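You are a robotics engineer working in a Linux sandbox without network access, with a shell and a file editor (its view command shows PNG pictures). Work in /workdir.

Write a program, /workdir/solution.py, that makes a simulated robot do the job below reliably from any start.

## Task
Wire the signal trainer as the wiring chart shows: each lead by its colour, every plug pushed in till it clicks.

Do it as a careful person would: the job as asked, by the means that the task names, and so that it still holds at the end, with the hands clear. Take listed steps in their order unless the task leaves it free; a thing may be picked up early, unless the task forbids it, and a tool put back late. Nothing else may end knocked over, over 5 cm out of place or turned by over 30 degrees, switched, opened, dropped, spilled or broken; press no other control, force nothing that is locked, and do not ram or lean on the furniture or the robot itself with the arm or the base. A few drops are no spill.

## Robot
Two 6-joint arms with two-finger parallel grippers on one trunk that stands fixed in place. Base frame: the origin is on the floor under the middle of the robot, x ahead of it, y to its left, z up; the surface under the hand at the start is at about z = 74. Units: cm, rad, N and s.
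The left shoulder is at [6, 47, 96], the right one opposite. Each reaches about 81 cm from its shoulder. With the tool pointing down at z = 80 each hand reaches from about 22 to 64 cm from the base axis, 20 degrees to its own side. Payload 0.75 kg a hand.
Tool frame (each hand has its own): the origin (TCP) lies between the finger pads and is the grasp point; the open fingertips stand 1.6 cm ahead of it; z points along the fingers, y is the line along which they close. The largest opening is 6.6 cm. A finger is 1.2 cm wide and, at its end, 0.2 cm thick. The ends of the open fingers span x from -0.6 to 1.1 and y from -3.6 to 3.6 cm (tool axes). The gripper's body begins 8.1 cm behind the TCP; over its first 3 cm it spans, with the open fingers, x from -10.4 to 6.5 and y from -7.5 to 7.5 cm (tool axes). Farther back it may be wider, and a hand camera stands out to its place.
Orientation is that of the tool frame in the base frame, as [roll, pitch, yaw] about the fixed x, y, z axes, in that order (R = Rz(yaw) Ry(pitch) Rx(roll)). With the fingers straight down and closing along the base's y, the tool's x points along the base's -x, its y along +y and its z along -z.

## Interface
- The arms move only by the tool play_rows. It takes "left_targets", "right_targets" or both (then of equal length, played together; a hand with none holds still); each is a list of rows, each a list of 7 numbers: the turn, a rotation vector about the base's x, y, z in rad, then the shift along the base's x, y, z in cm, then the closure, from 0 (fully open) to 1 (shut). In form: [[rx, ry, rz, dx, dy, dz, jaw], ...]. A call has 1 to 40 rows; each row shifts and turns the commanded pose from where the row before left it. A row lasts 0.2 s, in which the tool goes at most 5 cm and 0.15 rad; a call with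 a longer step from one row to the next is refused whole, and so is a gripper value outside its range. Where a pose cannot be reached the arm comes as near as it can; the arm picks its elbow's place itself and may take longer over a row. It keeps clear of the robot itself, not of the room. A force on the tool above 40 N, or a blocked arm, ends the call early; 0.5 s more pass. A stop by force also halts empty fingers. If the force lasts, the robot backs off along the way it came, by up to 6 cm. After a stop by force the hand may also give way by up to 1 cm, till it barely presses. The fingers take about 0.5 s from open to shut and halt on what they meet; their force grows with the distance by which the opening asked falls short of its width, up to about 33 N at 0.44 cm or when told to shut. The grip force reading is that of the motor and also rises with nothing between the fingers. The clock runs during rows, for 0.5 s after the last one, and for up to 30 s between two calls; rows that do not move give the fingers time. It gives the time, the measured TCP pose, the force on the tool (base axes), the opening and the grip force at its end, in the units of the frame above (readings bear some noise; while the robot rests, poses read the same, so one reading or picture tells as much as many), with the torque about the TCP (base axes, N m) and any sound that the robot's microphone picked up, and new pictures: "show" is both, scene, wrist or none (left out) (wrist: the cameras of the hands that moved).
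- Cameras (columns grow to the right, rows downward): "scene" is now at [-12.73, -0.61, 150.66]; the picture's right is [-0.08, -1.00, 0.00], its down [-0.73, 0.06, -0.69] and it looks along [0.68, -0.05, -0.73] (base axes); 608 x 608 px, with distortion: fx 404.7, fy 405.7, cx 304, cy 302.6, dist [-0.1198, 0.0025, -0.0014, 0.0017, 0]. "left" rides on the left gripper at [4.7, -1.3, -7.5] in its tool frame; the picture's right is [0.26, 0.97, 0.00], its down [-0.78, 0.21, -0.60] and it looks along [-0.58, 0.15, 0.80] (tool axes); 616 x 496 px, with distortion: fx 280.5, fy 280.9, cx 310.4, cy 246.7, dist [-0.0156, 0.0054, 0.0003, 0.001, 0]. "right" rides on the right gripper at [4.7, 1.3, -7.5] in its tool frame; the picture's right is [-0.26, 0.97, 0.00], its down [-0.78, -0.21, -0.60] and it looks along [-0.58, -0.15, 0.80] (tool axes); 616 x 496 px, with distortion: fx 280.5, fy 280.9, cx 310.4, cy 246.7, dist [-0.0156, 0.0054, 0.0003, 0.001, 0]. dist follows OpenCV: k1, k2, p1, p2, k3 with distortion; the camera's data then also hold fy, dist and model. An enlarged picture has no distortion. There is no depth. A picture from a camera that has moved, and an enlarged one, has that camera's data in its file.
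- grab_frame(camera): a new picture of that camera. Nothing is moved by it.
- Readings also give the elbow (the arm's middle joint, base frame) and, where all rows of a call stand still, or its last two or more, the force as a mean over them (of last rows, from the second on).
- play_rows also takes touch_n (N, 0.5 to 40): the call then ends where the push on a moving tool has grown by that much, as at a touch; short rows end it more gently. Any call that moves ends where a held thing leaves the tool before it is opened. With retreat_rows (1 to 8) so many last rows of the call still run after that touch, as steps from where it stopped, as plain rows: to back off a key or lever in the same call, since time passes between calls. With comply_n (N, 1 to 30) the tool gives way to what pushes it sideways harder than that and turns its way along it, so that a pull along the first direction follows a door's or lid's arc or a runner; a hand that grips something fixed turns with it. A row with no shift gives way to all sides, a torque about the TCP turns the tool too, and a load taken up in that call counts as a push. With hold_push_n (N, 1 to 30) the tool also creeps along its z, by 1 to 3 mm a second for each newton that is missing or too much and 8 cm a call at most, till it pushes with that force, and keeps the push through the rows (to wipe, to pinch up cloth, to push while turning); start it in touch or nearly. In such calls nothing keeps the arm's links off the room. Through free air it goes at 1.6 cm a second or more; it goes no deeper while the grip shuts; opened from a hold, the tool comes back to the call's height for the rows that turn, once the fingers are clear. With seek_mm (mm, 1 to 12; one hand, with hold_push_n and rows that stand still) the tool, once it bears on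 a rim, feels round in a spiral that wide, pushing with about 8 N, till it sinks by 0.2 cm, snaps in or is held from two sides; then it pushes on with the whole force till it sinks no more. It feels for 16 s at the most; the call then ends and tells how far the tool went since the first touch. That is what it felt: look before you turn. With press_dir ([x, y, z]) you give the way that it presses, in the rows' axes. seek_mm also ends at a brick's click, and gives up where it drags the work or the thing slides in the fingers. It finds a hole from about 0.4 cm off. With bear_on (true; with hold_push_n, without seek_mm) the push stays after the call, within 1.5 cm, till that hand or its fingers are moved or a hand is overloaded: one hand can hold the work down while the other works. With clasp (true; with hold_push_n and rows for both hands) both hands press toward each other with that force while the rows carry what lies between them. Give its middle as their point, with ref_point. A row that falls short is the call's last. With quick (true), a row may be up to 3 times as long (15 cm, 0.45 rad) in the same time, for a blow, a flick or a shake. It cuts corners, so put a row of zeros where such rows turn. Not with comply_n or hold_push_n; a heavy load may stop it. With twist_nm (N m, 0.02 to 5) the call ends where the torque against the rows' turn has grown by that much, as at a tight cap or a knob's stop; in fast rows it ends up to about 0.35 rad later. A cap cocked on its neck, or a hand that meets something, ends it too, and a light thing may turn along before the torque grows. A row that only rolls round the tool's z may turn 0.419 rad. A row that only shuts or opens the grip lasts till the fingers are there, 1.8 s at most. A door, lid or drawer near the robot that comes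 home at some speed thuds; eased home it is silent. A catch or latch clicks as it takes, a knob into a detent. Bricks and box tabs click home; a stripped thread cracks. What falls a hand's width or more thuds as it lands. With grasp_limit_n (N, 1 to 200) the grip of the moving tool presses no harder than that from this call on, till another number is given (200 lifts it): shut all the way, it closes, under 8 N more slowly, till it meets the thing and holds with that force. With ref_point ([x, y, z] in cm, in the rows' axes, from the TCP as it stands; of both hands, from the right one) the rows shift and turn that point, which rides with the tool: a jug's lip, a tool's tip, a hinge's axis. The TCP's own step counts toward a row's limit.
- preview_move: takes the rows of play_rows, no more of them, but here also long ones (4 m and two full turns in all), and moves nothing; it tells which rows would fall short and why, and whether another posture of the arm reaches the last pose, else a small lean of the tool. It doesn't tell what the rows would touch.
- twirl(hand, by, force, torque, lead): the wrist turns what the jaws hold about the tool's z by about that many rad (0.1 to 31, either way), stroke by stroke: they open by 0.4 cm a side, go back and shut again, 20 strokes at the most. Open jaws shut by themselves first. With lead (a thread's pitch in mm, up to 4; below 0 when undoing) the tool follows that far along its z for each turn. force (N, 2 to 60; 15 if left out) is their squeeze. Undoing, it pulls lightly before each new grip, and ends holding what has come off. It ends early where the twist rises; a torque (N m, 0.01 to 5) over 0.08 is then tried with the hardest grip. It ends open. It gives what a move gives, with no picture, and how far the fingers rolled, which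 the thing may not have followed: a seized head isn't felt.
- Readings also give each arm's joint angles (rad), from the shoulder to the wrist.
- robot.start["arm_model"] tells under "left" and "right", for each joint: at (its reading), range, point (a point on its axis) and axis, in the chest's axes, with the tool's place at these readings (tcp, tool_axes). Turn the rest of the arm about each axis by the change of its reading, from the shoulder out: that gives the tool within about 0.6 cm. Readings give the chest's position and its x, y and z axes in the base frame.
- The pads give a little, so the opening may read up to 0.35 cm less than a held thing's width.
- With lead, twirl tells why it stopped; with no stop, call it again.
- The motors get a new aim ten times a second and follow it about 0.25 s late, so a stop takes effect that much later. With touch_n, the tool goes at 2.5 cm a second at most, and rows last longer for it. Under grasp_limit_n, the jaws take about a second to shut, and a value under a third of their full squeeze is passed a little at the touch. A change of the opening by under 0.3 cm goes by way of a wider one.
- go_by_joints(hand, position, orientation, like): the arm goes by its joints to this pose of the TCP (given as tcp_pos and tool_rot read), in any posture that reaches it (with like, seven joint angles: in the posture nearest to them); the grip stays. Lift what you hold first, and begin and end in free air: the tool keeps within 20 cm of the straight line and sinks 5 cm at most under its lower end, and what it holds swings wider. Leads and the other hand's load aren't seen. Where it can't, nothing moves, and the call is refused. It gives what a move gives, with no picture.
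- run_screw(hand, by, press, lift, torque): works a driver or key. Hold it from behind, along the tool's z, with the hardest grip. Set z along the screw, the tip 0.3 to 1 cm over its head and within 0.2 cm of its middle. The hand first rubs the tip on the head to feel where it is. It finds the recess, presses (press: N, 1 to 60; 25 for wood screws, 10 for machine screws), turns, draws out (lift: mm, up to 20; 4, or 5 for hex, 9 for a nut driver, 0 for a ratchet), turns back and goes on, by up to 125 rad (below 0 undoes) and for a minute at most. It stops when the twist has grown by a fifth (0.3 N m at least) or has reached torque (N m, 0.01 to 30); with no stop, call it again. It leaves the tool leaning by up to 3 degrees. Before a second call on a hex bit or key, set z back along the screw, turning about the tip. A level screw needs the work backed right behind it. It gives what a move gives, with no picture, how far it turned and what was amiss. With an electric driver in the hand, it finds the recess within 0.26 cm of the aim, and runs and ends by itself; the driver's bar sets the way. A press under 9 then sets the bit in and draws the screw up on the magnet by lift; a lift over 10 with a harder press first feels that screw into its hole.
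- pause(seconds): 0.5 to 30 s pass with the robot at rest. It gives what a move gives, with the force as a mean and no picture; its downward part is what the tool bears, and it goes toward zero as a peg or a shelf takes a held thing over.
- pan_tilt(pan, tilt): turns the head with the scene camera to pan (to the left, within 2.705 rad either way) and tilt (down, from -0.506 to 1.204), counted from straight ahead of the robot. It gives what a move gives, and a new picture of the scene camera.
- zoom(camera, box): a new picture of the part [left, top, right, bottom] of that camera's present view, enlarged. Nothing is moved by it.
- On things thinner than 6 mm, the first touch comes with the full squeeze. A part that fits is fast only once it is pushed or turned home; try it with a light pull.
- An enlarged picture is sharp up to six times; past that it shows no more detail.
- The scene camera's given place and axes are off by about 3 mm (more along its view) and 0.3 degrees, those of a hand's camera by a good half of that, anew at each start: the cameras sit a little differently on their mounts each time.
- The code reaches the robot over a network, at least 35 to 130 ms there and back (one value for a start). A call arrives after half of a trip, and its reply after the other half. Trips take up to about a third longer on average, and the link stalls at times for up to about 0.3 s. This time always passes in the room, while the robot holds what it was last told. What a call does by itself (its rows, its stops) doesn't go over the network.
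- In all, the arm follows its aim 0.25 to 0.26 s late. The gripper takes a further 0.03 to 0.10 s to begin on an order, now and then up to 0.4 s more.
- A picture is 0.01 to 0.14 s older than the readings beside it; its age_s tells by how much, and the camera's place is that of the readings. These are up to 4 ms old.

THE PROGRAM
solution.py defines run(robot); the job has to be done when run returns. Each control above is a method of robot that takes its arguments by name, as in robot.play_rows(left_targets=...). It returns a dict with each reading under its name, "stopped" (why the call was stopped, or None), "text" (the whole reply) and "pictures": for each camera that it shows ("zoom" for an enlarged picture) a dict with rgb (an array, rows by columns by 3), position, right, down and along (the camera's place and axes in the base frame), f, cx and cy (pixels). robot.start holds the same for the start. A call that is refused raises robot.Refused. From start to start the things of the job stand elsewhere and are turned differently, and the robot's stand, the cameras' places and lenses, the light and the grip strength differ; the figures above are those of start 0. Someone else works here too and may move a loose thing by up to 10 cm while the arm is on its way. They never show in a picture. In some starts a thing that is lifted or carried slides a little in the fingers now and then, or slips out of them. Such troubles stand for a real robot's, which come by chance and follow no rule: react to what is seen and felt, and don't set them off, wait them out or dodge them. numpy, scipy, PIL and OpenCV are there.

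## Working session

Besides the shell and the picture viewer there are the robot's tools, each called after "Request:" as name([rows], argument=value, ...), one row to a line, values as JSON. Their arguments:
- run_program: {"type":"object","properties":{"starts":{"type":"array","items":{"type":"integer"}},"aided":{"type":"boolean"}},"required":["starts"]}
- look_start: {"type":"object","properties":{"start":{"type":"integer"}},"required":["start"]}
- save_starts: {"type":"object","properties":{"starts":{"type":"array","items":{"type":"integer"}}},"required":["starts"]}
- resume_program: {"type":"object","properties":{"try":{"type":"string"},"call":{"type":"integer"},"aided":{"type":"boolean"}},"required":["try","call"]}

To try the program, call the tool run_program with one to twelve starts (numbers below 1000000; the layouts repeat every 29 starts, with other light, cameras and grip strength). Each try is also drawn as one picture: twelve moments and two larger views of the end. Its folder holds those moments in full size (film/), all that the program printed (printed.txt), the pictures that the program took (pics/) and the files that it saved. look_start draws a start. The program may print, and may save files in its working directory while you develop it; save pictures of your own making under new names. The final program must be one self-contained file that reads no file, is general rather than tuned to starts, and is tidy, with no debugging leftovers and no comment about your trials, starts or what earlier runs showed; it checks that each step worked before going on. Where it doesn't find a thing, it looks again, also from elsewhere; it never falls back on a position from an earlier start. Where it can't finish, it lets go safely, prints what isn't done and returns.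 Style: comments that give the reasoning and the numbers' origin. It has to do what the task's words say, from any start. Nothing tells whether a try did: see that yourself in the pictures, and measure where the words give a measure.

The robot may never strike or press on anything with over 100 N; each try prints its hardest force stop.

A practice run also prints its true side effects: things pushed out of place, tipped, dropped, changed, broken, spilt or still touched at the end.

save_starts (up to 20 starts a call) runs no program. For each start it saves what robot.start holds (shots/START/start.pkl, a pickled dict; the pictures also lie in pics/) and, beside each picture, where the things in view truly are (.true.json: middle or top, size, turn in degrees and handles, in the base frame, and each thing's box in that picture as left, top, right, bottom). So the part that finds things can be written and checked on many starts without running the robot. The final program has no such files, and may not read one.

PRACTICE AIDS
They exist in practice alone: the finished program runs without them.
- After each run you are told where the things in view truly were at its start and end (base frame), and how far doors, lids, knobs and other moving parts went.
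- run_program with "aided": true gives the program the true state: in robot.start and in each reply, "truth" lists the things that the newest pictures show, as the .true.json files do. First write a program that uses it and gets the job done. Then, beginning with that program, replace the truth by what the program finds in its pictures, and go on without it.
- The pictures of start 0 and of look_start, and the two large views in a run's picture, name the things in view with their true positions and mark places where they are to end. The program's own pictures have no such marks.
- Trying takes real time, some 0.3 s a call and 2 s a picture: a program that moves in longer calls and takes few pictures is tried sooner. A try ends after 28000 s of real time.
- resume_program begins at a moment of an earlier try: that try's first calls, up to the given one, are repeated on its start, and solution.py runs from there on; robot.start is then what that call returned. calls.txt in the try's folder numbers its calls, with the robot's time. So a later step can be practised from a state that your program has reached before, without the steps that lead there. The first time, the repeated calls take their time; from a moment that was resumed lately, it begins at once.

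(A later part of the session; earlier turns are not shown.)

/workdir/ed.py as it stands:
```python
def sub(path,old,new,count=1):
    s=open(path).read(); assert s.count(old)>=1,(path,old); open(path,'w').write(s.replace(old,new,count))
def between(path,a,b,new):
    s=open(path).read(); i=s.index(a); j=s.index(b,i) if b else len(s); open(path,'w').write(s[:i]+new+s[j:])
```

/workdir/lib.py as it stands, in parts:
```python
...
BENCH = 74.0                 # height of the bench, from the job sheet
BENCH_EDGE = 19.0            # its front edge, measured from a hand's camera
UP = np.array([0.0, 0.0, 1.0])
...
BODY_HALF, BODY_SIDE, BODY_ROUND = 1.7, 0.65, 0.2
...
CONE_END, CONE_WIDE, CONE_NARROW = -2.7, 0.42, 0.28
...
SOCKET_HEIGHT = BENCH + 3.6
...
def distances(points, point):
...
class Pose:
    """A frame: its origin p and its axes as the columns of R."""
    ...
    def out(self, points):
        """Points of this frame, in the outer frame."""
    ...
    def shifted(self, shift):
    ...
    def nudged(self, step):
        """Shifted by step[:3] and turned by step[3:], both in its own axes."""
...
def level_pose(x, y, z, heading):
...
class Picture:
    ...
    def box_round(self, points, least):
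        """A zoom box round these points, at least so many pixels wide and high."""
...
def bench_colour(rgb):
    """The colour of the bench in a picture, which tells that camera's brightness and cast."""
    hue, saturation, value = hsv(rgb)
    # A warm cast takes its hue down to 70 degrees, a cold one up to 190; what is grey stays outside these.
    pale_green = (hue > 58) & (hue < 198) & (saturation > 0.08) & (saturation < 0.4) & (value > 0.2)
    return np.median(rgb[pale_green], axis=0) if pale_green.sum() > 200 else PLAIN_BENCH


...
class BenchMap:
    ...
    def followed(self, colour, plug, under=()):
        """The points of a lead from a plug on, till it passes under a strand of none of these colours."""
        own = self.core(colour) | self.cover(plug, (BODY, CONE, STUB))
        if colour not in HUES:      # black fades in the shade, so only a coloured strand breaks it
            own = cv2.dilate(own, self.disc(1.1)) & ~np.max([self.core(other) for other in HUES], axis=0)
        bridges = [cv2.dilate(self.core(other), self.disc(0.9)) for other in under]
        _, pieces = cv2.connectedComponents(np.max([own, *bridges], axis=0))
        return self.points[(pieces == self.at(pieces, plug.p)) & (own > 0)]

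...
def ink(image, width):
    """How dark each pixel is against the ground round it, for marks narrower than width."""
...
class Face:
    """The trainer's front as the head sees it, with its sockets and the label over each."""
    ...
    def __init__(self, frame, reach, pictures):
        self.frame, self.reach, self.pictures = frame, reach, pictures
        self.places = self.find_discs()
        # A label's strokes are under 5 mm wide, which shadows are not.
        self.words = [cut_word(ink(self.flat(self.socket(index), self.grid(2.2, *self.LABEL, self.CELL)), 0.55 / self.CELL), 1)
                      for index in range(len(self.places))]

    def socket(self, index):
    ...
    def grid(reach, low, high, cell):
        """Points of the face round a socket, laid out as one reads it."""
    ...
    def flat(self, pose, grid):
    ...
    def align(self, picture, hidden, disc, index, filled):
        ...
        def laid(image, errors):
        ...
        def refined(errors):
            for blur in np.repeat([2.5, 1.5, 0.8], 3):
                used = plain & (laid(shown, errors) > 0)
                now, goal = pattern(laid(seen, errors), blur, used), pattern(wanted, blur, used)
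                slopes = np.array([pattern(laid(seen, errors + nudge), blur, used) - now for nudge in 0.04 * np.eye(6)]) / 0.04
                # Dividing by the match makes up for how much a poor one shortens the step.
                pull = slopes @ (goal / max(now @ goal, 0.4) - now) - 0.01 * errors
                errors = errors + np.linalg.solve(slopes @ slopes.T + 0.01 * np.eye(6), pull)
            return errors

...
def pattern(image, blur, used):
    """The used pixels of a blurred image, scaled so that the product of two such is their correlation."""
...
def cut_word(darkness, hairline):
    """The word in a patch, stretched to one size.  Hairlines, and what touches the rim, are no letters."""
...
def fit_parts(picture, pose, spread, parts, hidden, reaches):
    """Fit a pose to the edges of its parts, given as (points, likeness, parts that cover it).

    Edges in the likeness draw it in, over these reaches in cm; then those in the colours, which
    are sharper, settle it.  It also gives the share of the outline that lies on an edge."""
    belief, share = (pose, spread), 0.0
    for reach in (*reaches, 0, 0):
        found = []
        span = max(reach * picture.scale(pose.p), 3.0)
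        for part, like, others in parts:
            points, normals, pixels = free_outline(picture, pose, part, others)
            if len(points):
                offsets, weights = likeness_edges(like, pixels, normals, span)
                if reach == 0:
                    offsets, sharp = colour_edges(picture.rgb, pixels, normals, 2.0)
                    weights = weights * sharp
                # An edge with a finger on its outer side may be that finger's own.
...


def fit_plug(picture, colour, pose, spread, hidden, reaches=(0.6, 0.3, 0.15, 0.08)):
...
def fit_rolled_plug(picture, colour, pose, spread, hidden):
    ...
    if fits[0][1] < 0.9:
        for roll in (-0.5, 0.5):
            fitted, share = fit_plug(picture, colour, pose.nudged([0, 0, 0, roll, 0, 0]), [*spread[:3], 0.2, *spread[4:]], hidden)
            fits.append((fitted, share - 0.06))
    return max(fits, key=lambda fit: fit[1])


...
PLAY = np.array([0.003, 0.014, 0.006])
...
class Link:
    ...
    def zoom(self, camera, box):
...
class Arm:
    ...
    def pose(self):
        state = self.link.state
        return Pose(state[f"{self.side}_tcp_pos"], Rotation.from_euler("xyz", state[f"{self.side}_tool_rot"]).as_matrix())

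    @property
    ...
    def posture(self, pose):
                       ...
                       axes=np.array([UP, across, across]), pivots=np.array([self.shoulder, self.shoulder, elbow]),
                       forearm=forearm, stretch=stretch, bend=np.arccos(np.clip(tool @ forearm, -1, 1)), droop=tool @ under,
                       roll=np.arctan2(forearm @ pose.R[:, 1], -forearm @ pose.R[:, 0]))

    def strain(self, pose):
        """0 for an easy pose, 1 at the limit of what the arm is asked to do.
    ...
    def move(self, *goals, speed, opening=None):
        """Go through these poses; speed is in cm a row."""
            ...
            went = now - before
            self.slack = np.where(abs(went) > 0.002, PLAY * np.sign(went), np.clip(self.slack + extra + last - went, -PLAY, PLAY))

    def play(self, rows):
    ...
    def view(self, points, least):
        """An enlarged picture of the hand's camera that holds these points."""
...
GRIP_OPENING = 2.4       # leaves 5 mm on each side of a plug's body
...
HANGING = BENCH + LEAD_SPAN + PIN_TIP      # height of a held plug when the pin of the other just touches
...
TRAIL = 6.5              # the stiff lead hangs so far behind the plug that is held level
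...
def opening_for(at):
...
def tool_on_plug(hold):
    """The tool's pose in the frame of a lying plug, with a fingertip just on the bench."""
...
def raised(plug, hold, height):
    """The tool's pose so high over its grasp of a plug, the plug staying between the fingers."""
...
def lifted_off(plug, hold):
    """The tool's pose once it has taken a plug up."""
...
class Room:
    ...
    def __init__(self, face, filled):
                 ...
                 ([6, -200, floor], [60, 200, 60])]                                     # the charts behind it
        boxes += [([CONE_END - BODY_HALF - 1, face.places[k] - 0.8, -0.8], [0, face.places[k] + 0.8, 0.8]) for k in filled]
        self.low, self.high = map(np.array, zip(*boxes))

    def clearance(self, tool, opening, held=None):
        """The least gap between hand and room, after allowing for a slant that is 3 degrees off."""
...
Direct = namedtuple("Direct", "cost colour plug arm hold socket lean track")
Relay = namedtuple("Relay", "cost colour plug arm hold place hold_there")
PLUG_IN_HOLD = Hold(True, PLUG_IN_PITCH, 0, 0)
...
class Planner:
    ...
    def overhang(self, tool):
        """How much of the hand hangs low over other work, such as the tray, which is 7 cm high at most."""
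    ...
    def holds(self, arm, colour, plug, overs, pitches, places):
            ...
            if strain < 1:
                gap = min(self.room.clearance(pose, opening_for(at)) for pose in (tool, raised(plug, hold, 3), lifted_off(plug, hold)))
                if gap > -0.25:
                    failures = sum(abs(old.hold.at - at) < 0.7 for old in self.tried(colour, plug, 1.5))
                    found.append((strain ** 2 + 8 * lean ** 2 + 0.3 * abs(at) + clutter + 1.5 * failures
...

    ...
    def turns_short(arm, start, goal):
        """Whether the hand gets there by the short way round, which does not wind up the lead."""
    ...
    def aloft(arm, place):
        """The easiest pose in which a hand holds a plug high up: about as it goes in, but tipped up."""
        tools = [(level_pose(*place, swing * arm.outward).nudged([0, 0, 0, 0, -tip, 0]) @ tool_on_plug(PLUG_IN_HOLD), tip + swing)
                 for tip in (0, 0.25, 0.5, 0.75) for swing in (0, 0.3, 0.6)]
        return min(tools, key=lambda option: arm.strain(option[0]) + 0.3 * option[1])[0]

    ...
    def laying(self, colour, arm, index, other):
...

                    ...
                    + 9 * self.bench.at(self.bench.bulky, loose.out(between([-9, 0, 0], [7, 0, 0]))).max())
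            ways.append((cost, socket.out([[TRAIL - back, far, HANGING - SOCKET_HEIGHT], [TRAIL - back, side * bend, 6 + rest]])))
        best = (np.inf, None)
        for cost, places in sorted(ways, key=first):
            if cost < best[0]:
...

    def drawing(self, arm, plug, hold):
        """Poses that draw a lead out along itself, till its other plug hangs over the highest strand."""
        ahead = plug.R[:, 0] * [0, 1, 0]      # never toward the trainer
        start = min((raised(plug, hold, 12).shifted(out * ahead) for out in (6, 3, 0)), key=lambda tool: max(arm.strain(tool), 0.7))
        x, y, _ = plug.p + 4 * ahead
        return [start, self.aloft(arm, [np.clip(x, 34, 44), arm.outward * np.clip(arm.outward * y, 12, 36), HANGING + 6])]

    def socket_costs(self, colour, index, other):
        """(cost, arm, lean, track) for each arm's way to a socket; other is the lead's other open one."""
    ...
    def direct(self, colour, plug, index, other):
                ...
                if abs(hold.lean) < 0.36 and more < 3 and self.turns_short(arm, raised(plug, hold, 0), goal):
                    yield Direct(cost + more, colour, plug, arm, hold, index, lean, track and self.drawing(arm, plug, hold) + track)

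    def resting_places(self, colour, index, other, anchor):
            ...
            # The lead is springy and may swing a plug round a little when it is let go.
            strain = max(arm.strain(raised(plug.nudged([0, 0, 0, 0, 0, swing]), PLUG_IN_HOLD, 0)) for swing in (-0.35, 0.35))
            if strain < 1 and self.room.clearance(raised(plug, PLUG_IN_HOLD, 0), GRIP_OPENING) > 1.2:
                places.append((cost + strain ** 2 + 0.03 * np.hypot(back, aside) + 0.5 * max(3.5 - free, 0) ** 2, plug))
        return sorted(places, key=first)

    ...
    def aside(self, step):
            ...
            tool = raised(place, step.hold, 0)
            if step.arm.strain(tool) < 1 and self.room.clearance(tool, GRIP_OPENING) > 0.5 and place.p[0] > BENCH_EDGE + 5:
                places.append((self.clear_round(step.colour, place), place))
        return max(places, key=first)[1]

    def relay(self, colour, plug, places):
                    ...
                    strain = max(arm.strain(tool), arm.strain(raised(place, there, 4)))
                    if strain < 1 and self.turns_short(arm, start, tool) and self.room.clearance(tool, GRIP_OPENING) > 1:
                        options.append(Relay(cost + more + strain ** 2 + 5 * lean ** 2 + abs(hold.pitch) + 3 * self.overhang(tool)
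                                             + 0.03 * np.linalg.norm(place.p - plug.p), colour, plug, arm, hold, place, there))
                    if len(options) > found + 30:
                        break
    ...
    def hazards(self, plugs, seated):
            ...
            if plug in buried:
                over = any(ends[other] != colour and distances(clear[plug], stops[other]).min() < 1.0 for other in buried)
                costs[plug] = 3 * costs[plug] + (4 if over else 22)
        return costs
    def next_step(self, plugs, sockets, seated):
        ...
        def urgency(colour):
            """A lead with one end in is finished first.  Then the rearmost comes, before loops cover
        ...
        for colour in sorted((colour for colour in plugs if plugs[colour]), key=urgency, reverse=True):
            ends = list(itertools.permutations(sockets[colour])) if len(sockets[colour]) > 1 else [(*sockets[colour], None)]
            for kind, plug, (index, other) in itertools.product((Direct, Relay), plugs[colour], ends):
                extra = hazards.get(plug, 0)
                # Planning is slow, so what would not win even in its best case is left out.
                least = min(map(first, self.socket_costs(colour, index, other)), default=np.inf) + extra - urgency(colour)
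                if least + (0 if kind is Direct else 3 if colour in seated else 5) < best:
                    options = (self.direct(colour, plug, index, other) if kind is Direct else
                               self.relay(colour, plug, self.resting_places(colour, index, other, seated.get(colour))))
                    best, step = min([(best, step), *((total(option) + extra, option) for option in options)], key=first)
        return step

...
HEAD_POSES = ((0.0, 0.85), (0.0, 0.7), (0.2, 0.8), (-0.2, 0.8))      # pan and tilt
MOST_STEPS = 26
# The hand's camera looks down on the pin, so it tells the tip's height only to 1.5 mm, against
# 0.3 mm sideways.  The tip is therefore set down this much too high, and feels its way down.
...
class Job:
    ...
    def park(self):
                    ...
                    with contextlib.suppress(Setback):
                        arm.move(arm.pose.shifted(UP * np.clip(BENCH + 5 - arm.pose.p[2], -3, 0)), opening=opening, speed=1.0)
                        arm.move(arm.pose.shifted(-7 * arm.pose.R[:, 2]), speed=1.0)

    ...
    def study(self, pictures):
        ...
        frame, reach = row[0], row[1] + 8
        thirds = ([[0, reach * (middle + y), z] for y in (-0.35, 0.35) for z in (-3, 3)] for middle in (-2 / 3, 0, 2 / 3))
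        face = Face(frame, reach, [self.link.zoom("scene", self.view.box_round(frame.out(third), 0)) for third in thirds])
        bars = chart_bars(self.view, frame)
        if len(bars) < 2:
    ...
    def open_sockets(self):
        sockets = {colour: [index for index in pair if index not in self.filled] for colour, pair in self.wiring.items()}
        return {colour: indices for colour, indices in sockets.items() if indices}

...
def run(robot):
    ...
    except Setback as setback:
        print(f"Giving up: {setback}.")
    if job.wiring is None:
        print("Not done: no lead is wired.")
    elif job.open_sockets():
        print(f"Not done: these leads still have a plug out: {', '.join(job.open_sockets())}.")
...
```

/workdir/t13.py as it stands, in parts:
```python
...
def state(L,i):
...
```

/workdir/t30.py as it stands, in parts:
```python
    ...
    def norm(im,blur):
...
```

```bash
cd /workdir && python3 - <<'E'
from ed import *
C,D,E_,F,G,H=[f'src/{n}.py' for n in ('c_bench','d_trainer','e_near','f_arm','g_plan','h_job')]
sub(C,'''        return self.points[(pieces == self.at(pieces, plug.p)) & (own > 0)]''','''        return np.vstack([plug.p, self.points[(pieces == self.at(pieces, plug.p)) & (own > 0)]])''')
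sub(C,'''    # A warm cast takes its hue down to 70 degrees, a cold one up to 190; what is grey stays outside these.
''','''    # A warm cast takes the bench's hue down to 70 degrees, a cold one up to 190.
''')
sub(D,'''        self.words = [cut_word(ink(self.flat(self.socket(index), self.grid(2.2, *self.LABEL, self.CELL)), 0.55 / self.CELL), 1)
                      for index in range(len(self.places))]
''','''        label = self.grid(2.2, *self.LABEL, self.CELL)
        self.words = [cut_word(ink(self.flat(self.socket(index), label), 0.55 / self.CELL), 1)
                      for index in range(len(self.places))]
''')
sub(D,'''                slopes = np.array([pattern(laid(seen, errors + nudge), blur, used) - now for nudge in 0.04 * np.eye(6)]) / 0.04
''','''                nudged = np.array([pattern(laid(seen, errors + nudge), blur, used) for nudge in 0.04 * np.eye(6)])
                slopes = (nudged - now) / 0.04
''')
sub(E_,'''        for roll in (-0.5, 0.5):
            fitted, share = fit_plug(picture, colour, pose.nudged([0, 0, 0, roll, 0, 0]), [*spread[:3], 0.2, *spread[4:]], hidden)
''','''        looser = [*spread[:3], 0.2, *spread[4:]]
        for roll in (-0.5, 0.5):
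            fitted, share = fit_plug(picture, colour, pose.nudged([0, 0, 0, roll, 0, 0]), looser, hidden)
''')
sub(F,'''        state = self.link.state
        return Pose(state[f"{self.side}_tcp_pos"], Rotation.from_euler("xyz", state[f"{self.side}_tool_rot"]).as_matrix())
''','''        place, angles = (self.link.state[f"{self.side}_{name}"] for name in ("tcp_pos", "tool_rot"))
        return Pose(place, Rotation.from_euler("xyz", angles).as_matrix())
''')
sub(F,'''bend=np.arccos(np.clip(tool @ forearm, -1, 1)), droop=tool @ under,
                       roll=''','''bend=np.arccos(np.clip(tool @ forearm, -1, 1)),
                       droop=tool @ under, roll=''')
sub(F,'''            self.slack = np.where(abs(went) > 0.002, PLAY * np.sign(went), np.clip(self.slack + extra + last - went, -PLAY, PLAY))
''','''            left_over = np.clip(self.slack + extra + last - went, -PLAY, PLAY)
            self.slack = np.where(abs(went) > 0.002, PLAY * np.sign(went), left_over)
''')
sub(G,'''        boxes += [([CONE_END - BODY_HALF - 1, face.places[k] - 0.8, -0.8], [0, face.places[k] + 0.8, 0.8]) for k in filled]
''','''        boxes += [([CONE_END - BODY_HALF - 1, y - 0.8, -0.8], [0, y + 0.8, 0.8]) for y in face.places[list(filled)]]
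''')
sub(G,'''        found = []
        for over, pitch, lean, at in itertools.product(overs, pitches, np.radians([0, -10, 10, -20, 20, -27, 27]), places):
''','''        found, leans = [], np.radians([0, -10, 10, -20, 20, -27, 27])
        for over, pitch, lean, at in itertools.product(overs, pitches, leans, places):
''')
sub(G,'''                gap = min(self.room.clearance(pose, opening_for(at)) for pose in (tool, raised(plug, hold, 3), lifted_off(plug, hold)))
''','''                gap = min(self.room.clearance(pose, opening_for(at))
                          for pose in (tool, raised(plug, hold, 3), lifted_off(plug, hold)))
''')
sub(G,'''        tools = [(level_pose(*place, swing * arm.outward).nudged([0, 0, 0, 0, -tip, 0]) @ tool_on_plug(PLUG_IN_HOLD), tip + swing)
''','''        held = tool_on_plug(PLUG_IN_HOLD)
        tools = [(level_pose(*place, swing * arm.outward).nudged([0, 0, 0, 0, -tip, 0]) @ held, tip + swing)
''')
sub(G,'''            ways.append((cost, socket.out([[TRAIL - back, far, HANGING - SOCKET_HEIGHT], [TRAIL - back, side * bend, 6 + rest]])))
''','''            ways.append((cost, socket.out([[TRAIL - back, far, HANGING - SOCKET_HEIGHT],
                                           [TRAIL - back, side * bend, 6 + rest]])))
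''')
sub(G,'''        start = min((raised(plug, hold, 12).shifted(out * ahead) for out in (6, 3, 0)), key=lambda tool: max(arm.strain(tool), 0.7))
        x, y, _ = plug.p + 4 * ahead
        return [start, self.aloft(arm, [np.clip(x, 34, 44), arm.outward * np.clip(arm.outward * y, 12, 36), HANGING + 6])]
''','''        starts = [raised(plug, hold, 12).shifted(out * ahead) for out in (6, 3, 0)]
        x, y, _ = plug.p + 4 * ahead
        top = [np.clip(x, 34, 44), arm.outward * np.clip(arm.outward * y, 12, 36), HANGING + 6]
        return [min(starts, key=lambda tool: max(arm.strain(tool), 0.7)), self.aloft(arm, top)]
''')
sub(G,'''                    yield Direct(cost + more, colour, plug, arm, hold, index, lean, track and self.drawing(arm, plug, hold) + track)
''','''                    poses = self.drawing(arm, plug, hold) + track if track else []
                    yield Direct(cost + more, colour, plug, arm, hold, index, lean, poses)
''')
sub(G,'''            strain = max(arm.strain(raised(plug.nudged([0, 0, 0, 0, 0, swing]), PLUG_IN_HOLD, 0)) for swing in (-0.35, 0.35))
''','''            strain = max(arm.strain(raised(plug.nudged([0, 0, 0, 0, 0, swing]), PLUG_IN_HOLD, 0))
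                         for swing in (-0.35, 0.35))
''')
sub(G,'''            if step.arm.strain(tool) < 1 and self.room.clearance(tool, GRIP_OPENING) > 0.5 and place.p[0] > BENCH_EDGE + 5:
''','''            clear = self.room.clearance(tool, GRIP_OPENING) > 0.5 and place.p[0] > BENCH_EDGE + 5
            if clear and step.arm.strain(tool) < 1:
''')
sub(G,'''                    if strain < 1 and self.turns_short(arm, start, tool) and self.room.clearance(tool, GRIP_OPENING) > 1:
                        options.append(Relay(cost + more + strain ** 2 + 5 * lean ** 2 + abs(hold.pitch) + 3 * self.overhang(tool)
                                             + 0.03 * np.linalg.norm(place.p - plug.p), colour, plug, arm, hold, place, there))
''','''                    easy = strain < 1 and self.turns_short(arm, start, tool)
                    if easy and self.room.clearance(tool, GRIP_OPENING) > 1:
                        total = (cost + more + strain ** 2 + 5 * lean ** 2 + abs(hold.pitch) + 3 * self.overhang(tool)
                                 + 0.03 * np.linalg.norm(place.p - plug.p))
                        options.append(Relay(total, colour, plug, arm, hold, place, there))
''')
sub(G,'''                over = any(ends[other] != colour and distances(clear[plug], stops[other]).min() < 1.0 for other in buried)
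''','''                over = any(distances(clear[plug], stops[other]).min() < 1 for other in buried if ends[other] != colour)
''')
sub(G,'''            ends = list(itertools.permutations(sockets[colour])) if len(sockets[colour]) > 1 else [(*sockets[colour], None)]
''','''            pair = sockets[colour]
            ends = list(itertools.permutations(pair)) if len(pair) > 1 else [(*pair, None)]
''')
sub(G,'''                least = min(map(first, self.socket_costs(colour, index, other)), default=np.inf) + extra - urgency(colour)
                if least + (0 if kind is Direct else 3 if colour in seated else 5) < best:
''','''                least = min(map(first, self.socket_costs(colour, index, other)), default=np.inf) + extra
                if least - urgency(colour) + (0 if kind is Direct else 3 if colour in seated else 5) < best:
''')
sub(G,'''                    best, step = min([(best, step), *((total(option) + extra, option) for option in options)], key=first)
''','''                    best, step = min([(best, step)] + [(total(way) + extra, way) for way in options], key=first)
''')
sub(H,'''                        arm.move(arm.pose.shifted(UP * np.clip(BENCH + 5 - arm.pose.p[2], -3, 0)), opening=opening, speed=1.0)
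''','''                        sink = np.clip(arm.pose.p[2] - BENCH - 5, 0, 3)
                        arm.move(arm.pose.shifted(-sink * UP), opening=opening, speed=1.0)
''')
sub(H,'''        thirds = ([[0, reach * (middle + y), z] for y in (-0.35, 0.35) for z in (-3, 3)] for middle in (-2 / 3, 0, 2 / 3))
        face = Face(frame, reach, [self.link.zoom("scene", self.view.box_round(frame.out(third), 0)) for third in thirds])
''','''        thirds = [frame.out([[0, reach * (middle + y), z] for y in (-0.35, 0.35) for z in (-3, 3)])
                  for middle in (-2 / 3, 0, 2 / 3)]
        face = Face(frame, reach, [self.link.zoom("scene", self.view.box_round(third, 0)) for third in thirds])
''')
sub(H,'''        sockets = {colour: [index for index in pair if index not in self.filled] for colour, pair in self.wiring.items()}
''','''        sockets = {colour: [k for k in pair if k not in self.filled] for colour, pair in self.wiring.items()}
''')
sub(H,'MOST_STEPS = 26\n','MOST_STEPS = 26      # ten plugs, each perhaps laid down once on its way, and six setbacks\n')
sub(H,'''        print(f"Giving up: {setback}.")
''','''        print(f"Giving up: {setback}.")
        with contextlib.suppress(Setback):
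            job.park()
''')
E
python3 build.py; python3 undef.py final_preview.txt; awk 'length>120' final_preview.txt | wc -l; cp final_preview.txt finalmod.py; OMP_NUM_THREADS=1 timeout 570 python3 replay.py finalmod 024_start281 024_start160
```

```text
undefined {}
unused []
long lines []
0
024_start281 end of 573 worst shift diff 1.158 206s 'All leads are wired.\n'
024_start160 end of 581 worst shift diff 8.340 200s 'All leads are wired.\n'
```

```bash
cd /workdir && python3 build.py dev.py && rm -rf src_025 && cp -r src src_025 && df -h /workdir | tail -1
```

```text
/dev/vda        252G   13G   69G  16% /
```

Request:
run_program(starts=[418,408,427,423,409,422,429,435,417,404])

```text
start 418: the program ran to its end; ended at 842 s after 510 calls; force stops 0; side effects: none; picture: runs/027_start418/film.png
truly, at the start (base frame, cm): yellow lead middle [27.9, -10.8, 74.3]; yellow plug middle [29.8, 11.1, 74.6], turned -55.0 degrees; yellow plug middle [25.6, -32.7, 74.6], turned -58.0 degrees; black lead middle [30.8, -1.6, 74.3]; black plug middle [30.9, 20.4, 74.6], turned -64.0 degrees; black plug middle [30.4, -23.6, 74.6], turned -61.0 degrees; red lead middle [35.6, -1.7, 74.3]; red plug middle [34.4, 20.2, 74.6], turned -90.0 degrees; red plug middle [36.5, -23.7, 74.6], turned -49.0 degrees; green lead middle [45.0, 11.6, 74.4]; green plug middle [38.6, 32.7, 74.6], turned 64.0 degrees; green plug middle [52.2, -9.2, 74.7], turned -68.0 degrees; blue lead middle [49.2, 2.0, 74.3]; blue plug middle [45.3, 23.6, 74.6], turned -59.0 degrees; blue plug middle [52.7, -19.7, 74.6], turned 45.0 degrees
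truly, at the end (base frame, cm): yellow lead middle [40.7, 11.6, 75.7]; yellow plug middle [52.4, 9.3, 77.6], turned -87.0 degrees; yellow plug middle [52.5, 15.7, 77.6], turned -90.0 degrees; black lead middle [40.8, -18.1, 75.8]; black plug middle [52.5, -19.9, 77.6], turned -96.0 degrees; black plug middle [52.5, -13.5, 77.6], turned -49.0 degrees; red lead middle [42.1, 15.9, 75.7]; red plug middle [52.5, 4.8, 77.6], turned -90.0 degrees; red plug middle [52.5, 28.1, 77.6], turned -87.0 degrees; green lead middle [41.7, -15.8, 76.1]; green plug middle [52.5, -26.1, 77.6], turned -95.0 degrees; green plug middle [52.5, -4.5, 77.6], turned -90.0 degrees; blue lead middle [41.7, 10.4, 76.1]; blue plug middle [52.5, 0.3, 77.6], turned -90.0 degrees; blue plug middle [52.5, 21.9, 77.6], turned -86.0 degrees; solenoid coil middle [37.7, -39.8, 76.1], turned -93.0 degrees
truly, parts that move: flat card box right lid wing turns from 90 (shut) to 0 (open) degrees: 0 at the start, 0 to 0 on the way, 0 at the end; flat card box lid flap turns from 90 (shut) to 0 (open) degrees: 0 at the start, 0 to 0 on the way, 0 at the end
All leads are wired.

start 408: the program ran to its end; ended at 665 s after 457 calls; force stops 0; side effects: none; picture: runs/027_start408/film.png
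truly, at the start (base frame, cm): yellow lead middle [27.3, -5.5, 74.3]; yellow plug middle [22.8, 16.0, 74.6], turned -38.0 degrees; yellow plug middle [31.5, -27.1, 74.6], turned -41.0 degrees; black lead middle [32.2, 10.1, 74.3]; black plug middle [34.0, 32.1, 74.6], turned -60.0 degrees; black plug middle [30.1, -11.8, 74.6], turned -63.0 degrees; red lead middle [37.4, -5.4, 74.3]; red plug middle [35.1, 16.6, 74.6], turned -177.0 degrees; red plug middle [40.2, -27.2, 74.6], turned -4.0 degrees; green lead middle [44.4, -8.4, 74.3]; green plug middle [40.4, 13.2, 74.6], turned -53.0 degrees; green plug middle [48.1, -30.1, 74.6], turned -50.0 degrees; blue lead middle [47.5, 6.7, 74.3]; blue plug middle [45.6, 28.6, 74.6], turned -58.0 degrees; blue plug middle [49.1, -15.3, 74.6], turned -62.0 degrees; solenoid coil middle [37.7, -39.8, 76.1], turned -93.0 degrees
truly, at the end (base frame, cm): yellow lead middle [40.8, 11.0, 75.9]; yellow plug middle [52.5, 9.3, 77.6], turned -87.0 degrees; yellow plug middle [52.5, 15.7, 77.6], turned -85.0 degrees; black lead middle [40.7, -17.6, 75.9]; black plug middle [52.5, -19.9, 77.6], turned -99.0 degrees; black plug middle [52.5, -13.5, 77.6], turned 79.0 degrees; red lead middle [42.1, 15.8, 75.7]; red plug middle [52.5, 4.8, 77.6], turned -90.0 degrees; red plug middle [52.5, 28.1, 77.6], turned -89.0 degrees; green lead middle [41.7, -15.9, 75.7]; green plug middle [52.5, -26.1, 77.6], turned -92.0 degrees; green plug middle [52.4, -4.5, 77.6], turned -90.0 degrees; blue lead middle [41.7, 10.4, 75.6]; blue plug middle [52.5, 0.3, 77.6], turned -90.0 degrees; blue plug middle [52.4, 21.9, 77.6], turned -88.0 degrees; solenoid coil middle [37.7, -39.8, 76.1], turned -93.0 degrees
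truly, parts that move: flat card box right lid wing turns from 90 (shut) to 0 (open) degrees: 0 at the start, 0 to 0 on the way, 0 at the end; flat card box lid flap turns from 90 (shut) to 0 (open) degrees: 0 at the start, 0 to 0 on the way, 0 at the end
All leads are wired.

start 427: the program ran to its end; ended at 715 s after 457 calls; force stops 0; side effects: none; picture: runs/027_start427/film.png
truly, at the start (base frame, cm): yellow lead middle [26.5, 4.2, 74.3]; yellow plug middle [26.2, 26.2, 74.6], turned -49.0 degrees; yellow plug middle [26.3, -17.8, 74.6], turned -52.0 degrees; black lead middle [32.5, 11.2, 74.3]; black plug middle [36.1, 32.9, 74.6], turned -60.0 degrees; black plug middle [31.0, -10.8, 74.6], turned 10.0 degrees; red lead middle [41.2, -9.2, 74.3]; red plug middle [40.5, 12.6, 74.6], turned -81.0 degrees; red plug middle [40.9, -31.1, 74.6], turned -67.0 degrees; green lead middle [39.7, 1.9, 74.4]; green plug middle [37.2, 23.7, 74.6], turned -59.0 degrees; green plug middle [43.5, -19.7, 74.7], turned -76.0 degrees; blue lead middle [50.1, 1.4, 74.3]; blue plug middle [46.9, 23.2, 74.6], turned -54.0 degrees; blue plug middle [52.9, -20.4, 74.6], turned -59.0 degrees; flat card box lid flap middle [40.5, 42.2, 74.1], turned to 0.0 degrees (shut 90.0, open 0.0)
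truly, at the end (base frame, cm): yellow lead middle [40.8, 11.0, 75.9]; yellow plug middle [52.5, 9.3, 77.6], turned -89.0 degrees; yellow plug middle [52.5, 15.7, 77.6], turned -84.0 degrees; black lead middle [40.6, -17.7, 75.9]; black plug middle [52.4, -19.9, 77.6], turned -99.0 degrees; black plug middle [52.5, -13.5, 77.6], turned -85.0 degrees; red lead middle [42.0, 15.8, 75.7]; red plug middle [52.5, 4.8, 77.6], turned -90.0 degrees; red plug middle [52.5, 28.1, 77.6], turned -87.0 degrees; green lead middle [41.8, -15.9, 75.7]; green plug middle [52.5, -26.1, 77.6], turned -92.0 degrees; green plug middle [52.5, -4.5, 77.6], turned -90.0 degrees; blue lead middle [41.8, 10.4, 75.7]; blue plug middle [52.5, 0.3, 77.6], turned -90.0 degrees; blue plug middle [52.5, 21.9, 77.6], turned -87.0 degrees; solenoid coil middle [37.7, -39.8, 76.1], turned -93.0 degrees
truly, parts that move: flat card box lid flap turns from 90 (shut) to 0 (open) degrees: 0 at the start, 0 to 0 on the way, 0 at the end; flat card box right lid wing turns from 90 (shut) to 0 (open) degrees: 0 at the start, 0 to 0 on the way, 0 at the end
All leads are wired.

start 423: the program ran to its end; ended at 712 s after 486 calls; force stops 0; side effects: none; picture: runs/027_start423/film.png
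truly, at the start (base frame, cm): yellow lead middle [26.0, -3.8, 74.3]; yellow plug middle [26.6, 18.2, 74.6], turned -51.0 degrees; yellow plug middle [25.1, -25.8, 74.6], turned -54.0 degrees; black lead middle [30.6, 5.2, 74.3]; black plug middle [27.8, 27.0, 74.6], turned -56.0 degrees; black plug middle [33.1, -16.7, 74.6], turned -53.0 degrees; red lead middle [35.8, 5.6, 74.3]; red plug middle [33.5, 27.5, 74.6], turned -88.0 degrees; red plug middle [37.6, -16.3, 74.6], turned -46.0 degrees; green lead middle [41.5, 11.3, 74.3]; green plug middle [39.8, 33.2, 74.6], turned -59.0 degrees; green plug middle [43.0, -10.7, 74.6], turned -56.0 degrees; blue lead middle [52.3, 9.9, 74.3]; blue plug middle [51.8, 31.9, 74.6], turned -61.0 degrees; blue plug middle [52.4, -12.1, 74.6], turned -66.0 degrees; solenoid coil middle [37.7, -39.8, 76.1], turned -93.0 degrees
truly, at the end (base frame, cm): yellow lead middle [40.8, 11.1, 75.8]; yellow plug middle [52.5, 9.3, 77.6], turned -86.0 degrees; yellow plug middle [52.5, 15.7, 77.6], turned -87.0 degrees; black lead middle [40.6, -17.4, 75.9]; black plug middle [52.5, -19.9, 77.6], turned -102.0 degrees; black plug middle [52.5, -13.5, 77.6], turned 83.0 degrees; red lead middle [42.0, 15.8, 75.7]; red plug middle [52.5, 4.8, 77.6], turned -89.0 degrees; red plug middle [52.5, 28.1, 77.6], turned -91.0 degrees; green lead middle [41.8, -16.0, 75.7]; green plug middle [52.5, -26.1, 77.6], turned -91.0 degrees; green plug middle [52.5, -4.5, 77.6], turned -91.0 degrees; blue lead middle [41.7, 10.5, 75.7]; blue plug middle [52.5, 0.3, 77.6], turned -89.0 degrees; blue plug middle [52.5, 21.9, 77.6], turned -89.0 degrees; solenoid coil middle [37.7, -39.8, 76.1], turned -93.0 degrees
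truly, parts that move: flat card box right lid wing turns from 90 (shut) to 0 (open) degrees: 0 at the start, 0 to 0 on the way, 0 at the end; flat card box lid flap turns from 90 (shut) to 0 (open) degrees: 0 at the start, 0 to 0 on the way, 0 at the end
All leads are wired.

start 409: the program ran to its end; ended at 834 s after 549 calls; force stops 0; side effects: none; picture: runs/027_start409/film.png
truly, at the start (base frame, cm): yellow lead middle [24.2, 9.9, 74.3]; yellow plug middle [22.7, 31.9, 74.6], turned -46.0 degrees; yellow plug middle [25.3, -12.0, 74.6], turned -49.0 degrees; black lead middle [27.7, -3.6, 74.3]; black plug middle [27.3, 18.4, 74.6], turned -63.0 degrees; black plug middle [27.8, -25.6, 74.6], turned -59.0 degrees; red lead middle [36.4, -0.3, 74.3]; red plug middle [34.8, 21.7, 74.6], turned -89.0 degrees; red plug middle [37.6, -22.2, 74.6], turned -48.0 degrees; green lead middle [52.3, 12.7, 74.3]; green plug middle [53.6, 34.7, 74.6], turned -67.0 degrees; green plug middle [50.6, -9.2, 74.6], turned -64.0 degrees; blue lead middle [47.8, 1.0, 74.3]; blue plug middle [50.5, 22.8, 74.6], turned -70.0 degrees; blue plug middle [44.8, -20.8, 74.6], turned -74.0 degrees; solenoid coil middle [37.7, -39.8, 76.1], turned -93.0 degrees
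truly, at the end (base frame, cm): yellow lead middle [40.9, 11.1, 75.8]; yellow plug middle [52.5, 15.7, 77.6], turned 96.0 degrees; yellow plug middle [52.5, 9.3, 77.6], turned 91.0 degrees; black lead middle [40.6, -17.5, 75.9]; black plug middle [52.4, -19.9, 77.6], turned -98.0 degrees; black plug middle [52.4, -13.5, 77.6], turned 91.0 degrees; red lead middle [42.1, 15.8, 75.7]; red plug middle [52.5, 4.8, 77.6], turned -87.0 degrees; red plug middle [52.5, 28.1, 77.6], turned -89.0 degrees; green lead middle [41.8, -16.0, 75.7]; green plug middle [52.5, -26.1, 77.6], turned -95.0 degrees; green plug middle [52.5, -4.5, 77.6], turned -90.0 degrees; blue lead middle [41.8, 10.4, 75.7]; blue plug middle [52.5, 0.3, 77.6], turned -90.0 degrees; blue plug middle [52.5, 21.9, 77.6], turned -86.0 degrees; solenoid coil middle [37.7, -39.8, 76.1], turned -93.0 degrees
truly, parts that move: flat card box right lid wing turns from 90 (shut) to 0 (open) degrees: 0 at the start, 0 to 0 on the way, 0 at the end; flat card box lid flap turns from 90 (shut) to 0 (open) degrees: 0 at the start, 0 to 0 on the way, 0 at the end
All leads are wired.

start 422: the program ran to its end; ended at 831 s after 521 calls; force stops 0; side effects: none; picture: runs/027_start422/film.png
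truly, at the start (base frame, cm): yellow lead middle [27.4, -24.1, 74.3]; yellow plug middle [26.5, -2.1, 74.6], turned -48.0 degrees; yellow plug middle [28.0, -46.0, 74.6], turned -50.0 degrees; black lead middle [39.4, -18.4, 74.4]; black plug middle [31.2, 1.6, 74.6], turned -21.0 degrees; black plug middle [43.4, -39.9, 74.6], turned -33.0 degrees; red lead middle [35.1, -13.1, 74.3]; red plug middle [35.5, 8.7, 74.6], turned -87.0 degrees; red plug middle [33.6, -34.9, 74.6], turned -65.0 degrees; green lead middle [46.6, 0.6, 74.3]; green plug middle [40.4, 21.7, 74.6], turned -47.0 degrees; green plug middle [52.5, -20.6, 74.6], turned -44.0 degrees; blue lead middle [48.3, -19.3, 74.3]; blue plug middle [45.2, 2.5, 74.6], turned -55.0 degrees; blue plug middle [51.0, -41.1, 74.6], turned -59.0 degrees; solenoid coil middle [37.7, -49.8, 76.1], turned -93.0 degrees
truly, at the end (base frame, cm): yellow lead middle [40.6, 1.8, 75.8]; yellow plug middle [52.5, -0.8, 77.6], turned 91.0 degrees; yellow plug middle [52.4, 5.7, 77.6], turned -90.0 degrees; black lead middle [41.0, -24.0, 76.1]; black plug middle [52.5, -29.9, 77.6], turned 90.0 degrees; black plug middle [52.5, -23.5, 77.6], turned 90.0 degrees; red lead middle [42.0, 5.9, 75.7]; red plug middle [52.4, -5.2, 77.6], turned -90.0 degrees; red plug middle [52.5, 18.1, 77.6], turned -85.0 degrees; green lead middle [41.8, -24.6, 76.2]; green plug middle [52.5, -36.1, 77.6], turned 90.0 degrees; green plug middle [52.5, -14.5, 77.6], turned -84.0 degrees; blue lead middle [41.8, 0.5, 75.7]; blue plug middle [52.5, 11.9, 77.6], turned 97.0 degrees; blue plug middle [52.4, -9.7, 77.6], turned -93.0 degrees; flat card box right lid wing middle [29.8, 41.7, 74.1], turned to 0.0 degrees (shut 90.0, open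 0.0)
truly, parts that move: flat card box right lid wing turns from 90 (shut) to 0 (open) degrees: 0 at the start, 0 to 0 on the way, 0 at the end; flat card box lid flap turns from 90 (shut) to 0 (open) degrees: 0 at the start, 0 to 0 on the way, 0 at the end
All leads are wired.

start 429: the program ran to its end; ended at 715 s after 499 calls; force stops 0; side effects: none; picture: runs/027_start429/film.png
truly, at the start (base frame, cm): yellow lead middle [24.9, -5.0, 74.3]; yellow plug middle [26.3, 16.9, 74.6], turned -53.0 degrees; yellow plug middle [23.2, -27.0, 74.6], turned -56.0 degrees; black lead middle [32.1, -2.2, 74.3]; black plug middle [33.0, 19.8, 74.6], turned -66.0 degrees; black plug middle [30.9, -24.2, 74.6], turned -63.0 degrees; red lead middle [42.6, 10.9, 74.3]; red plug middle [46.5, 32.6, 74.6], turned -104.0 degrees; red plug middle [38.4, -10.7, 74.6], turned -62.0 degrees; green lead middle [48.7, -7.8, 74.3]; green plug middle [49.7, 14.2, 74.6], turned -67.0 degrees; green plug middle [47.4, -29.7, 74.6], turned -64.0 degrees; blue lead middle [51.5, 7.9, 74.3]; blue plug middle [51.5, 29.9, 74.6], turned -63.0 degrees; blue plug middle [51.1, -14.1, 74.6], turned -68.0 degrees; solenoid coil middle [37.7, -39.8, 76.1], turned -93.0 degrees
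truly, at the end (base frame, cm): yellow lead middle [40.8, 11.1, 75.8]; yellow plug middle [52.5, 9.3, 77.6], turned -91.0 degrees; yellow plug middle [52.5, 15.7, 77.6], turned -92.0 degrees; black lead middle [40.6, -17.6, 75.8]; black plug middle [52.4, -19.9, 77.6], turned -93.0 degrees; black plug middle [52.5, -13.5, 77.6], turned 85.0 degrees; red lead middle [42.0, 15.9, 75.7]; red plug middle [52.5, 4.8, 77.6], turned -90.0 degrees; red plug middle [52.5, 28.1, 77.6], turned -88.0 degrees; green lead middle [41.8, -15.9, 75.7]; green plug middle [52.5, -26.1, 77.6], turned -95.0 degrees; green plug middle [52.5, -4.5, 77.6], turned -90.0 degrees; blue lead middle [41.7, 10.5, 75.7]; blue plug middle [52.5, 0.3, 77.6], turned -90.0 degrees; blue plug middle [52.4, 21.9, 77.6], turned -89.0 degrees; solenoid coil middle [37.7, -39.8, 76.1], turned -93.0 degrees
truly, parts that move: flat card box right lid wing turns from 90 (shut) to 0 (open) degrees: 0 at the start, 0 to 0 on the way, 0 at the end; flat card box lid flap turns from 90 (shut) to 0 (open) degrees: 0 at the start, 0 to 0 on the way, 0 at the end
All leads are wired.

start 435: the program ran to its end; ended at 826 s after 518 calls; force stops 0; side effects: none; picture: runs/027_start435/film.png
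truly, at the start (base frame, cm): yellow lead middle [25.0, 0.9, 74.3]; yellow plug middle [22.6, 22.8, 74.6], turned -44.0 degrees; yellow plug middle [27.0, -21.0, 74.6], turned -46.0 degrees; black lead middle [41.3, 6.7, 74.3]; black plug middle [39.9, 28.5, 74.6], turned -33.0 degrees; black plug middle [39.4, -15.3, 74.6], turned -46.0 degrees; red lead middle [35.7, -9.4, 74.3]; red plug middle [35.5, 12.6, 74.6], turned -93.0 degrees; red plug middle [35.6, -31.4, 74.6], turned -51.0 degrees; green lead middle [46.6, -12.0, 74.3]; green plug middle [45.0, 9.6, 74.6], turned -81.0 degrees; green plug middle [44.3, -33.8, 74.6], turned -79.0 degrees; blue lead middle [48.7, -4.8, 74.4]; blue plug middle [52.3, 15.7, 74.6], turned -155.0 degrees; blue plug middle [42.6, -25.2, 74.6], turned -172.0 degrees; solenoid coil middle [37.7, -44.8, 76.1], turned -93.0 degrees
truly, at the end (base frame, cm): yellow lead middle [40.8, 6.0, 75.8]; yellow plug middle [52.4, 4.3, 77.6], turned -90.0 degrees; yellow plug middle [52.5, 10.7, 77.6], turned 91.0 degrees; black lead middle [40.6, -22.1, 75.8]; black plug middle [52.5, -24.9, 77.6], turned -95.0 degrees; black plug middle [52.4, -18.5, 77.6], turned 89.0 degrees; red lead middle [42.0, 10.9, 75.7]; red plug middle [52.5, -0.2, 77.6], turned -90.0 degrees; red plug middle [52.5, 23.1, 77.6], turned -90.0 degrees; green lead middle [41.7, -20.9, 75.8]; green plug middle [52.5, -31.1, 77.6], turned -92.0 degrees; green plug middle [52.5, -9.5, 77.6], turned -92.0 degrees; blue lead middle [41.9, 5.2, 75.7]; blue plug middle [52.5, 16.9, 77.6], turned 93.0 degrees; blue plug middle [52.5, -4.7, 77.6], turned -91.0 degrees; solenoid coil middle [37.7, -44.8, 76.1], turned -93.0 degrees
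truly, parts that move: flat card box right lid wing turns from 90 (shut) to 0 (open) degrees: 0 at the start, 0 to 0 on the way, 0 at the end; flat card box lid flap turns from 90 (shut) to 0 (open) degrees: 0 at the start, 0 to 0 on the way, 0 at the end
All leads are wired.

start 417: the program ran to its end; ended at 781 s after 520 calls; force stops 0; side effects: none; picture: runs/027_start417/film.png
truly, at the start (base frame, cm): yellow lead middle [23.7, -2.4, 74.3]; yellow plug middle [24.4, 19.5, 74.6], turned -52.0 degrees; yellow plug middle [22.6, -24.4, 74.6], turned -54.0 degrees; black lead middle [32.0, 10.6, 74.3]; black plug middle [35.1, 32.3, 74.6], turned -61.0 degrees; black plug middle [28.2, -11.0, 74.6], turned -86.0 degrees; red lead middle [35.6, -2.2, 74.3]; red plug middle [32.9, 19.6, 74.7], turned -85.0 degrees; red plug middle [37.9, -24.2, 74.6], turned 46.0 degrees; green lead middle [47.3, 14.0, 74.3]; green plug middle [53.0, 35.2, 74.6], turned -68.0 degrees; green plug middle [41.3, -7.1, 74.6], turned -105.0 degrees; blue lead middle [49.3, -0.1, 74.4]; blue plug middle [44.3, 21.2, 74.7], turned -74.0 degrees; blue plug middle [53.0, -21.6, 74.6], turned -15.0 degrees; solenoid coil middle [37.7, -39.8, 76.1], turned -93.0 degrees
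truly, at the end (base frame, cm): yellow lead middle [40.8, 11.0, 75.8]; yellow plug middle [52.5, 9.3, 77.6], turned -89.0 degrees; yellow plug middle [52.5, 15.7, 77.6], turned -95.0 degrees; black lead middle [40.6, -17.3, 75.8]; black plug middle [52.4, -19.9, 77.6], turned -98.0 degrees; black plug middle [52.5, -13.5, 77.6], turned -106.0 degrees; red lead middle [42.1, 15.8, 75.8]; red plug middle [52.5, 4.8, 77.6], turned -89.0 degrees; red plug middle [52.5, 28.1, 77.6], turned -87.0 degrees; green lead middle [41.7, -15.9, 75.7]; green plug middle [52.5, -26.1, 77.6], turned -89.0 degrees; green plug middle [52.4, -4.5, 77.6], turned -90.0 degrees; blue lead middle [41.8, 10.4, 75.6]; blue plug middle [52.5, 0.3, 77.6], turned -90.0 degrees; blue plug middle [52.5, 21.9, 77.5], turned -97.0 degrees; solenoid coil middle [37.7, -39.8, 76.1], turned -93.0 degrees
truly, parts that move: flat card box right lid wing turns from 90 (shut) to 0 (open) degrees: 0 at the start, 0 to 0 on the way, 0 at the end; flat card box lid flap turns from 90 (shut) to 0 (open) degrees: 0 at the start, 0 to 0 on the way, 0 at the end
All leads are wired.

start 404: the program ran to its end; ended at 834 s after 543 calls; force stops 0; side effects: none; picture: runs/027_start404/film.png
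truly, at the start (base frame, cm): yellow lead middle [25.7, -1.8, 74.3]; yellow plug middle [24.2, 20.1, 74.6], turned -46.0 degrees; yellow plug middle [26.7, -23.8, 74.6], turned -49.0 degrees; black lead middle [29.8, 8.9, 74.3]; black plug middle [31.2, 30.8, 74.6], turned -68.0 degrees; black plug middle [28.0, -13.1, 74.6], turned -64.0 degrees; red lead middle [46.6, -5.1, 74.3]; red plug middle [50.7, 16.5, 74.6], turned -117.0 degrees; red plug middle [42.3, -26.7, 74.6], turned -10.0 degrees; green lead middle [42.0, 13.2, 74.3]; green plug middle [42.7, 35.1, 74.6], turned -66.0 degrees; green plug middle [40.9, -8.8, 74.6], turned -62.0 degrees; blue lead middle [46.4, 3.3, 74.3]; blue plug middle [48.4, 25.1, 74.6], turned -69.0 degrees; blue plug middle [44.4, -18.6, 74.7], turned -92.0 degrees
truly, at the end (base frame, cm): yellow lead middle [40.8, 10.9, 75.9]; yellow plug middle [52.5, 9.3, 77.6], turned -89.0 degrees; yellow plug middle [52.4, 15.7, 77.6], turned -85.0 degrees; black lead middle [40.7, -17.5, 75.7]; black plug middle [52.5, -19.9, 77.6], turned -90.0 degrees; black plug middle [52.5, -13.5, 77.6], turned -59.0 degrees; red lead middle [42.0, 15.8, 75.7]; red plug middle [52.5, 4.8, 77.6], turned -90.0 degrees; red plug middle [52.5, 28.1, 77.6], turned -89.0 degrees; green lead middle [41.6, -15.6, 76.0]; green plug middle [52.4, -26.1, 77.6], turned -93.0 degrees; green plug middle [52.5, -4.5, 77.6], turned -91.0 degrees; blue lead middle [41.8, 10.3, 75.7]; blue plug middle [52.5, 0.3, 77.6], turned -90.0 degrees; blue plug middle [52.5, 21.9, 77.6], turned -90.0 degrees; solenoid coil middle [37.7, -39.8, 76.1], turned -93.0 degrees
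truly, parts that move: flat card box right lid wing turns from 90 (shut) to 0 (open) degrees: 0 at the start, 0 to 0 on the way, 0 at the end; flat card box lid flap turns from 90 (shut) to 0 (open) degrees: 0 at the start, 0 to 0 on the way, 0 at the end
All leads are wired.
```

```bash
cd /workdir; for r in runs/027_*; do t=$r/trace.txt; echo $r steps $(grep -c PLAN $t) missed $(grep -c missed $t) snaps $(grep -E "ask.* 0\. *\].*snap" $t | wc -l) heard $(grep HEARD $t | awk '{print $3}' | tr '\n' ' ') minrefit $(grep refit $t | awk '{print $NF}' | sort -n | head -1) minlabel $(grep labels $t | awk '{printf "%.2f\n",$(NF-1)}' | sort -n | head -1) study $(grep -m1 "{'" $t | cut -d' ' -f1); done
```

```text
runs/027_start404 steps 11 missed 2 snaps 10 heard minrefit 0.47 minlabel 0.96 study [9]
runs/027_start408 steps 10 missed 0 snaps 11 heard minrefit 0.5 minlabel 0.99 study [9]
runs/027_start409 steps 13 missed 0 snaps 10 heard minrefit 0.53 minlabel 0.95 study [9]
runs/027_start417 steps 12 missed 0 snaps 10 heard minrefit 0.49 minlabel 0.96 study [9]
runs/027_start418 steps 12 missed 0 snaps 10 heard minrefit 0.52 minlabel 0.96 study [9]
runs/027_start422 steps 12 missed 0 snaps 10 heard minrefit 0.36 minlabel 0.98 study [9]
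runs/027_start423 steps 11 missed 0 snaps 11 heard minrefit 0.51 minlabel 0.98 study [9]
runs/027_start427 steps 10 missed 0 snaps 10 heard minrefit 0.54 minlabel 0.97 study [9]
runs/027_start429 steps 10 missed 1 snaps 10 heard minrefit 0.38 minlabel 0.96 study [9]
runs/027_start435 steps 12 missed 0 snaps 10 heard minrefit 0.49 minlabel 0.99 study [9]
```

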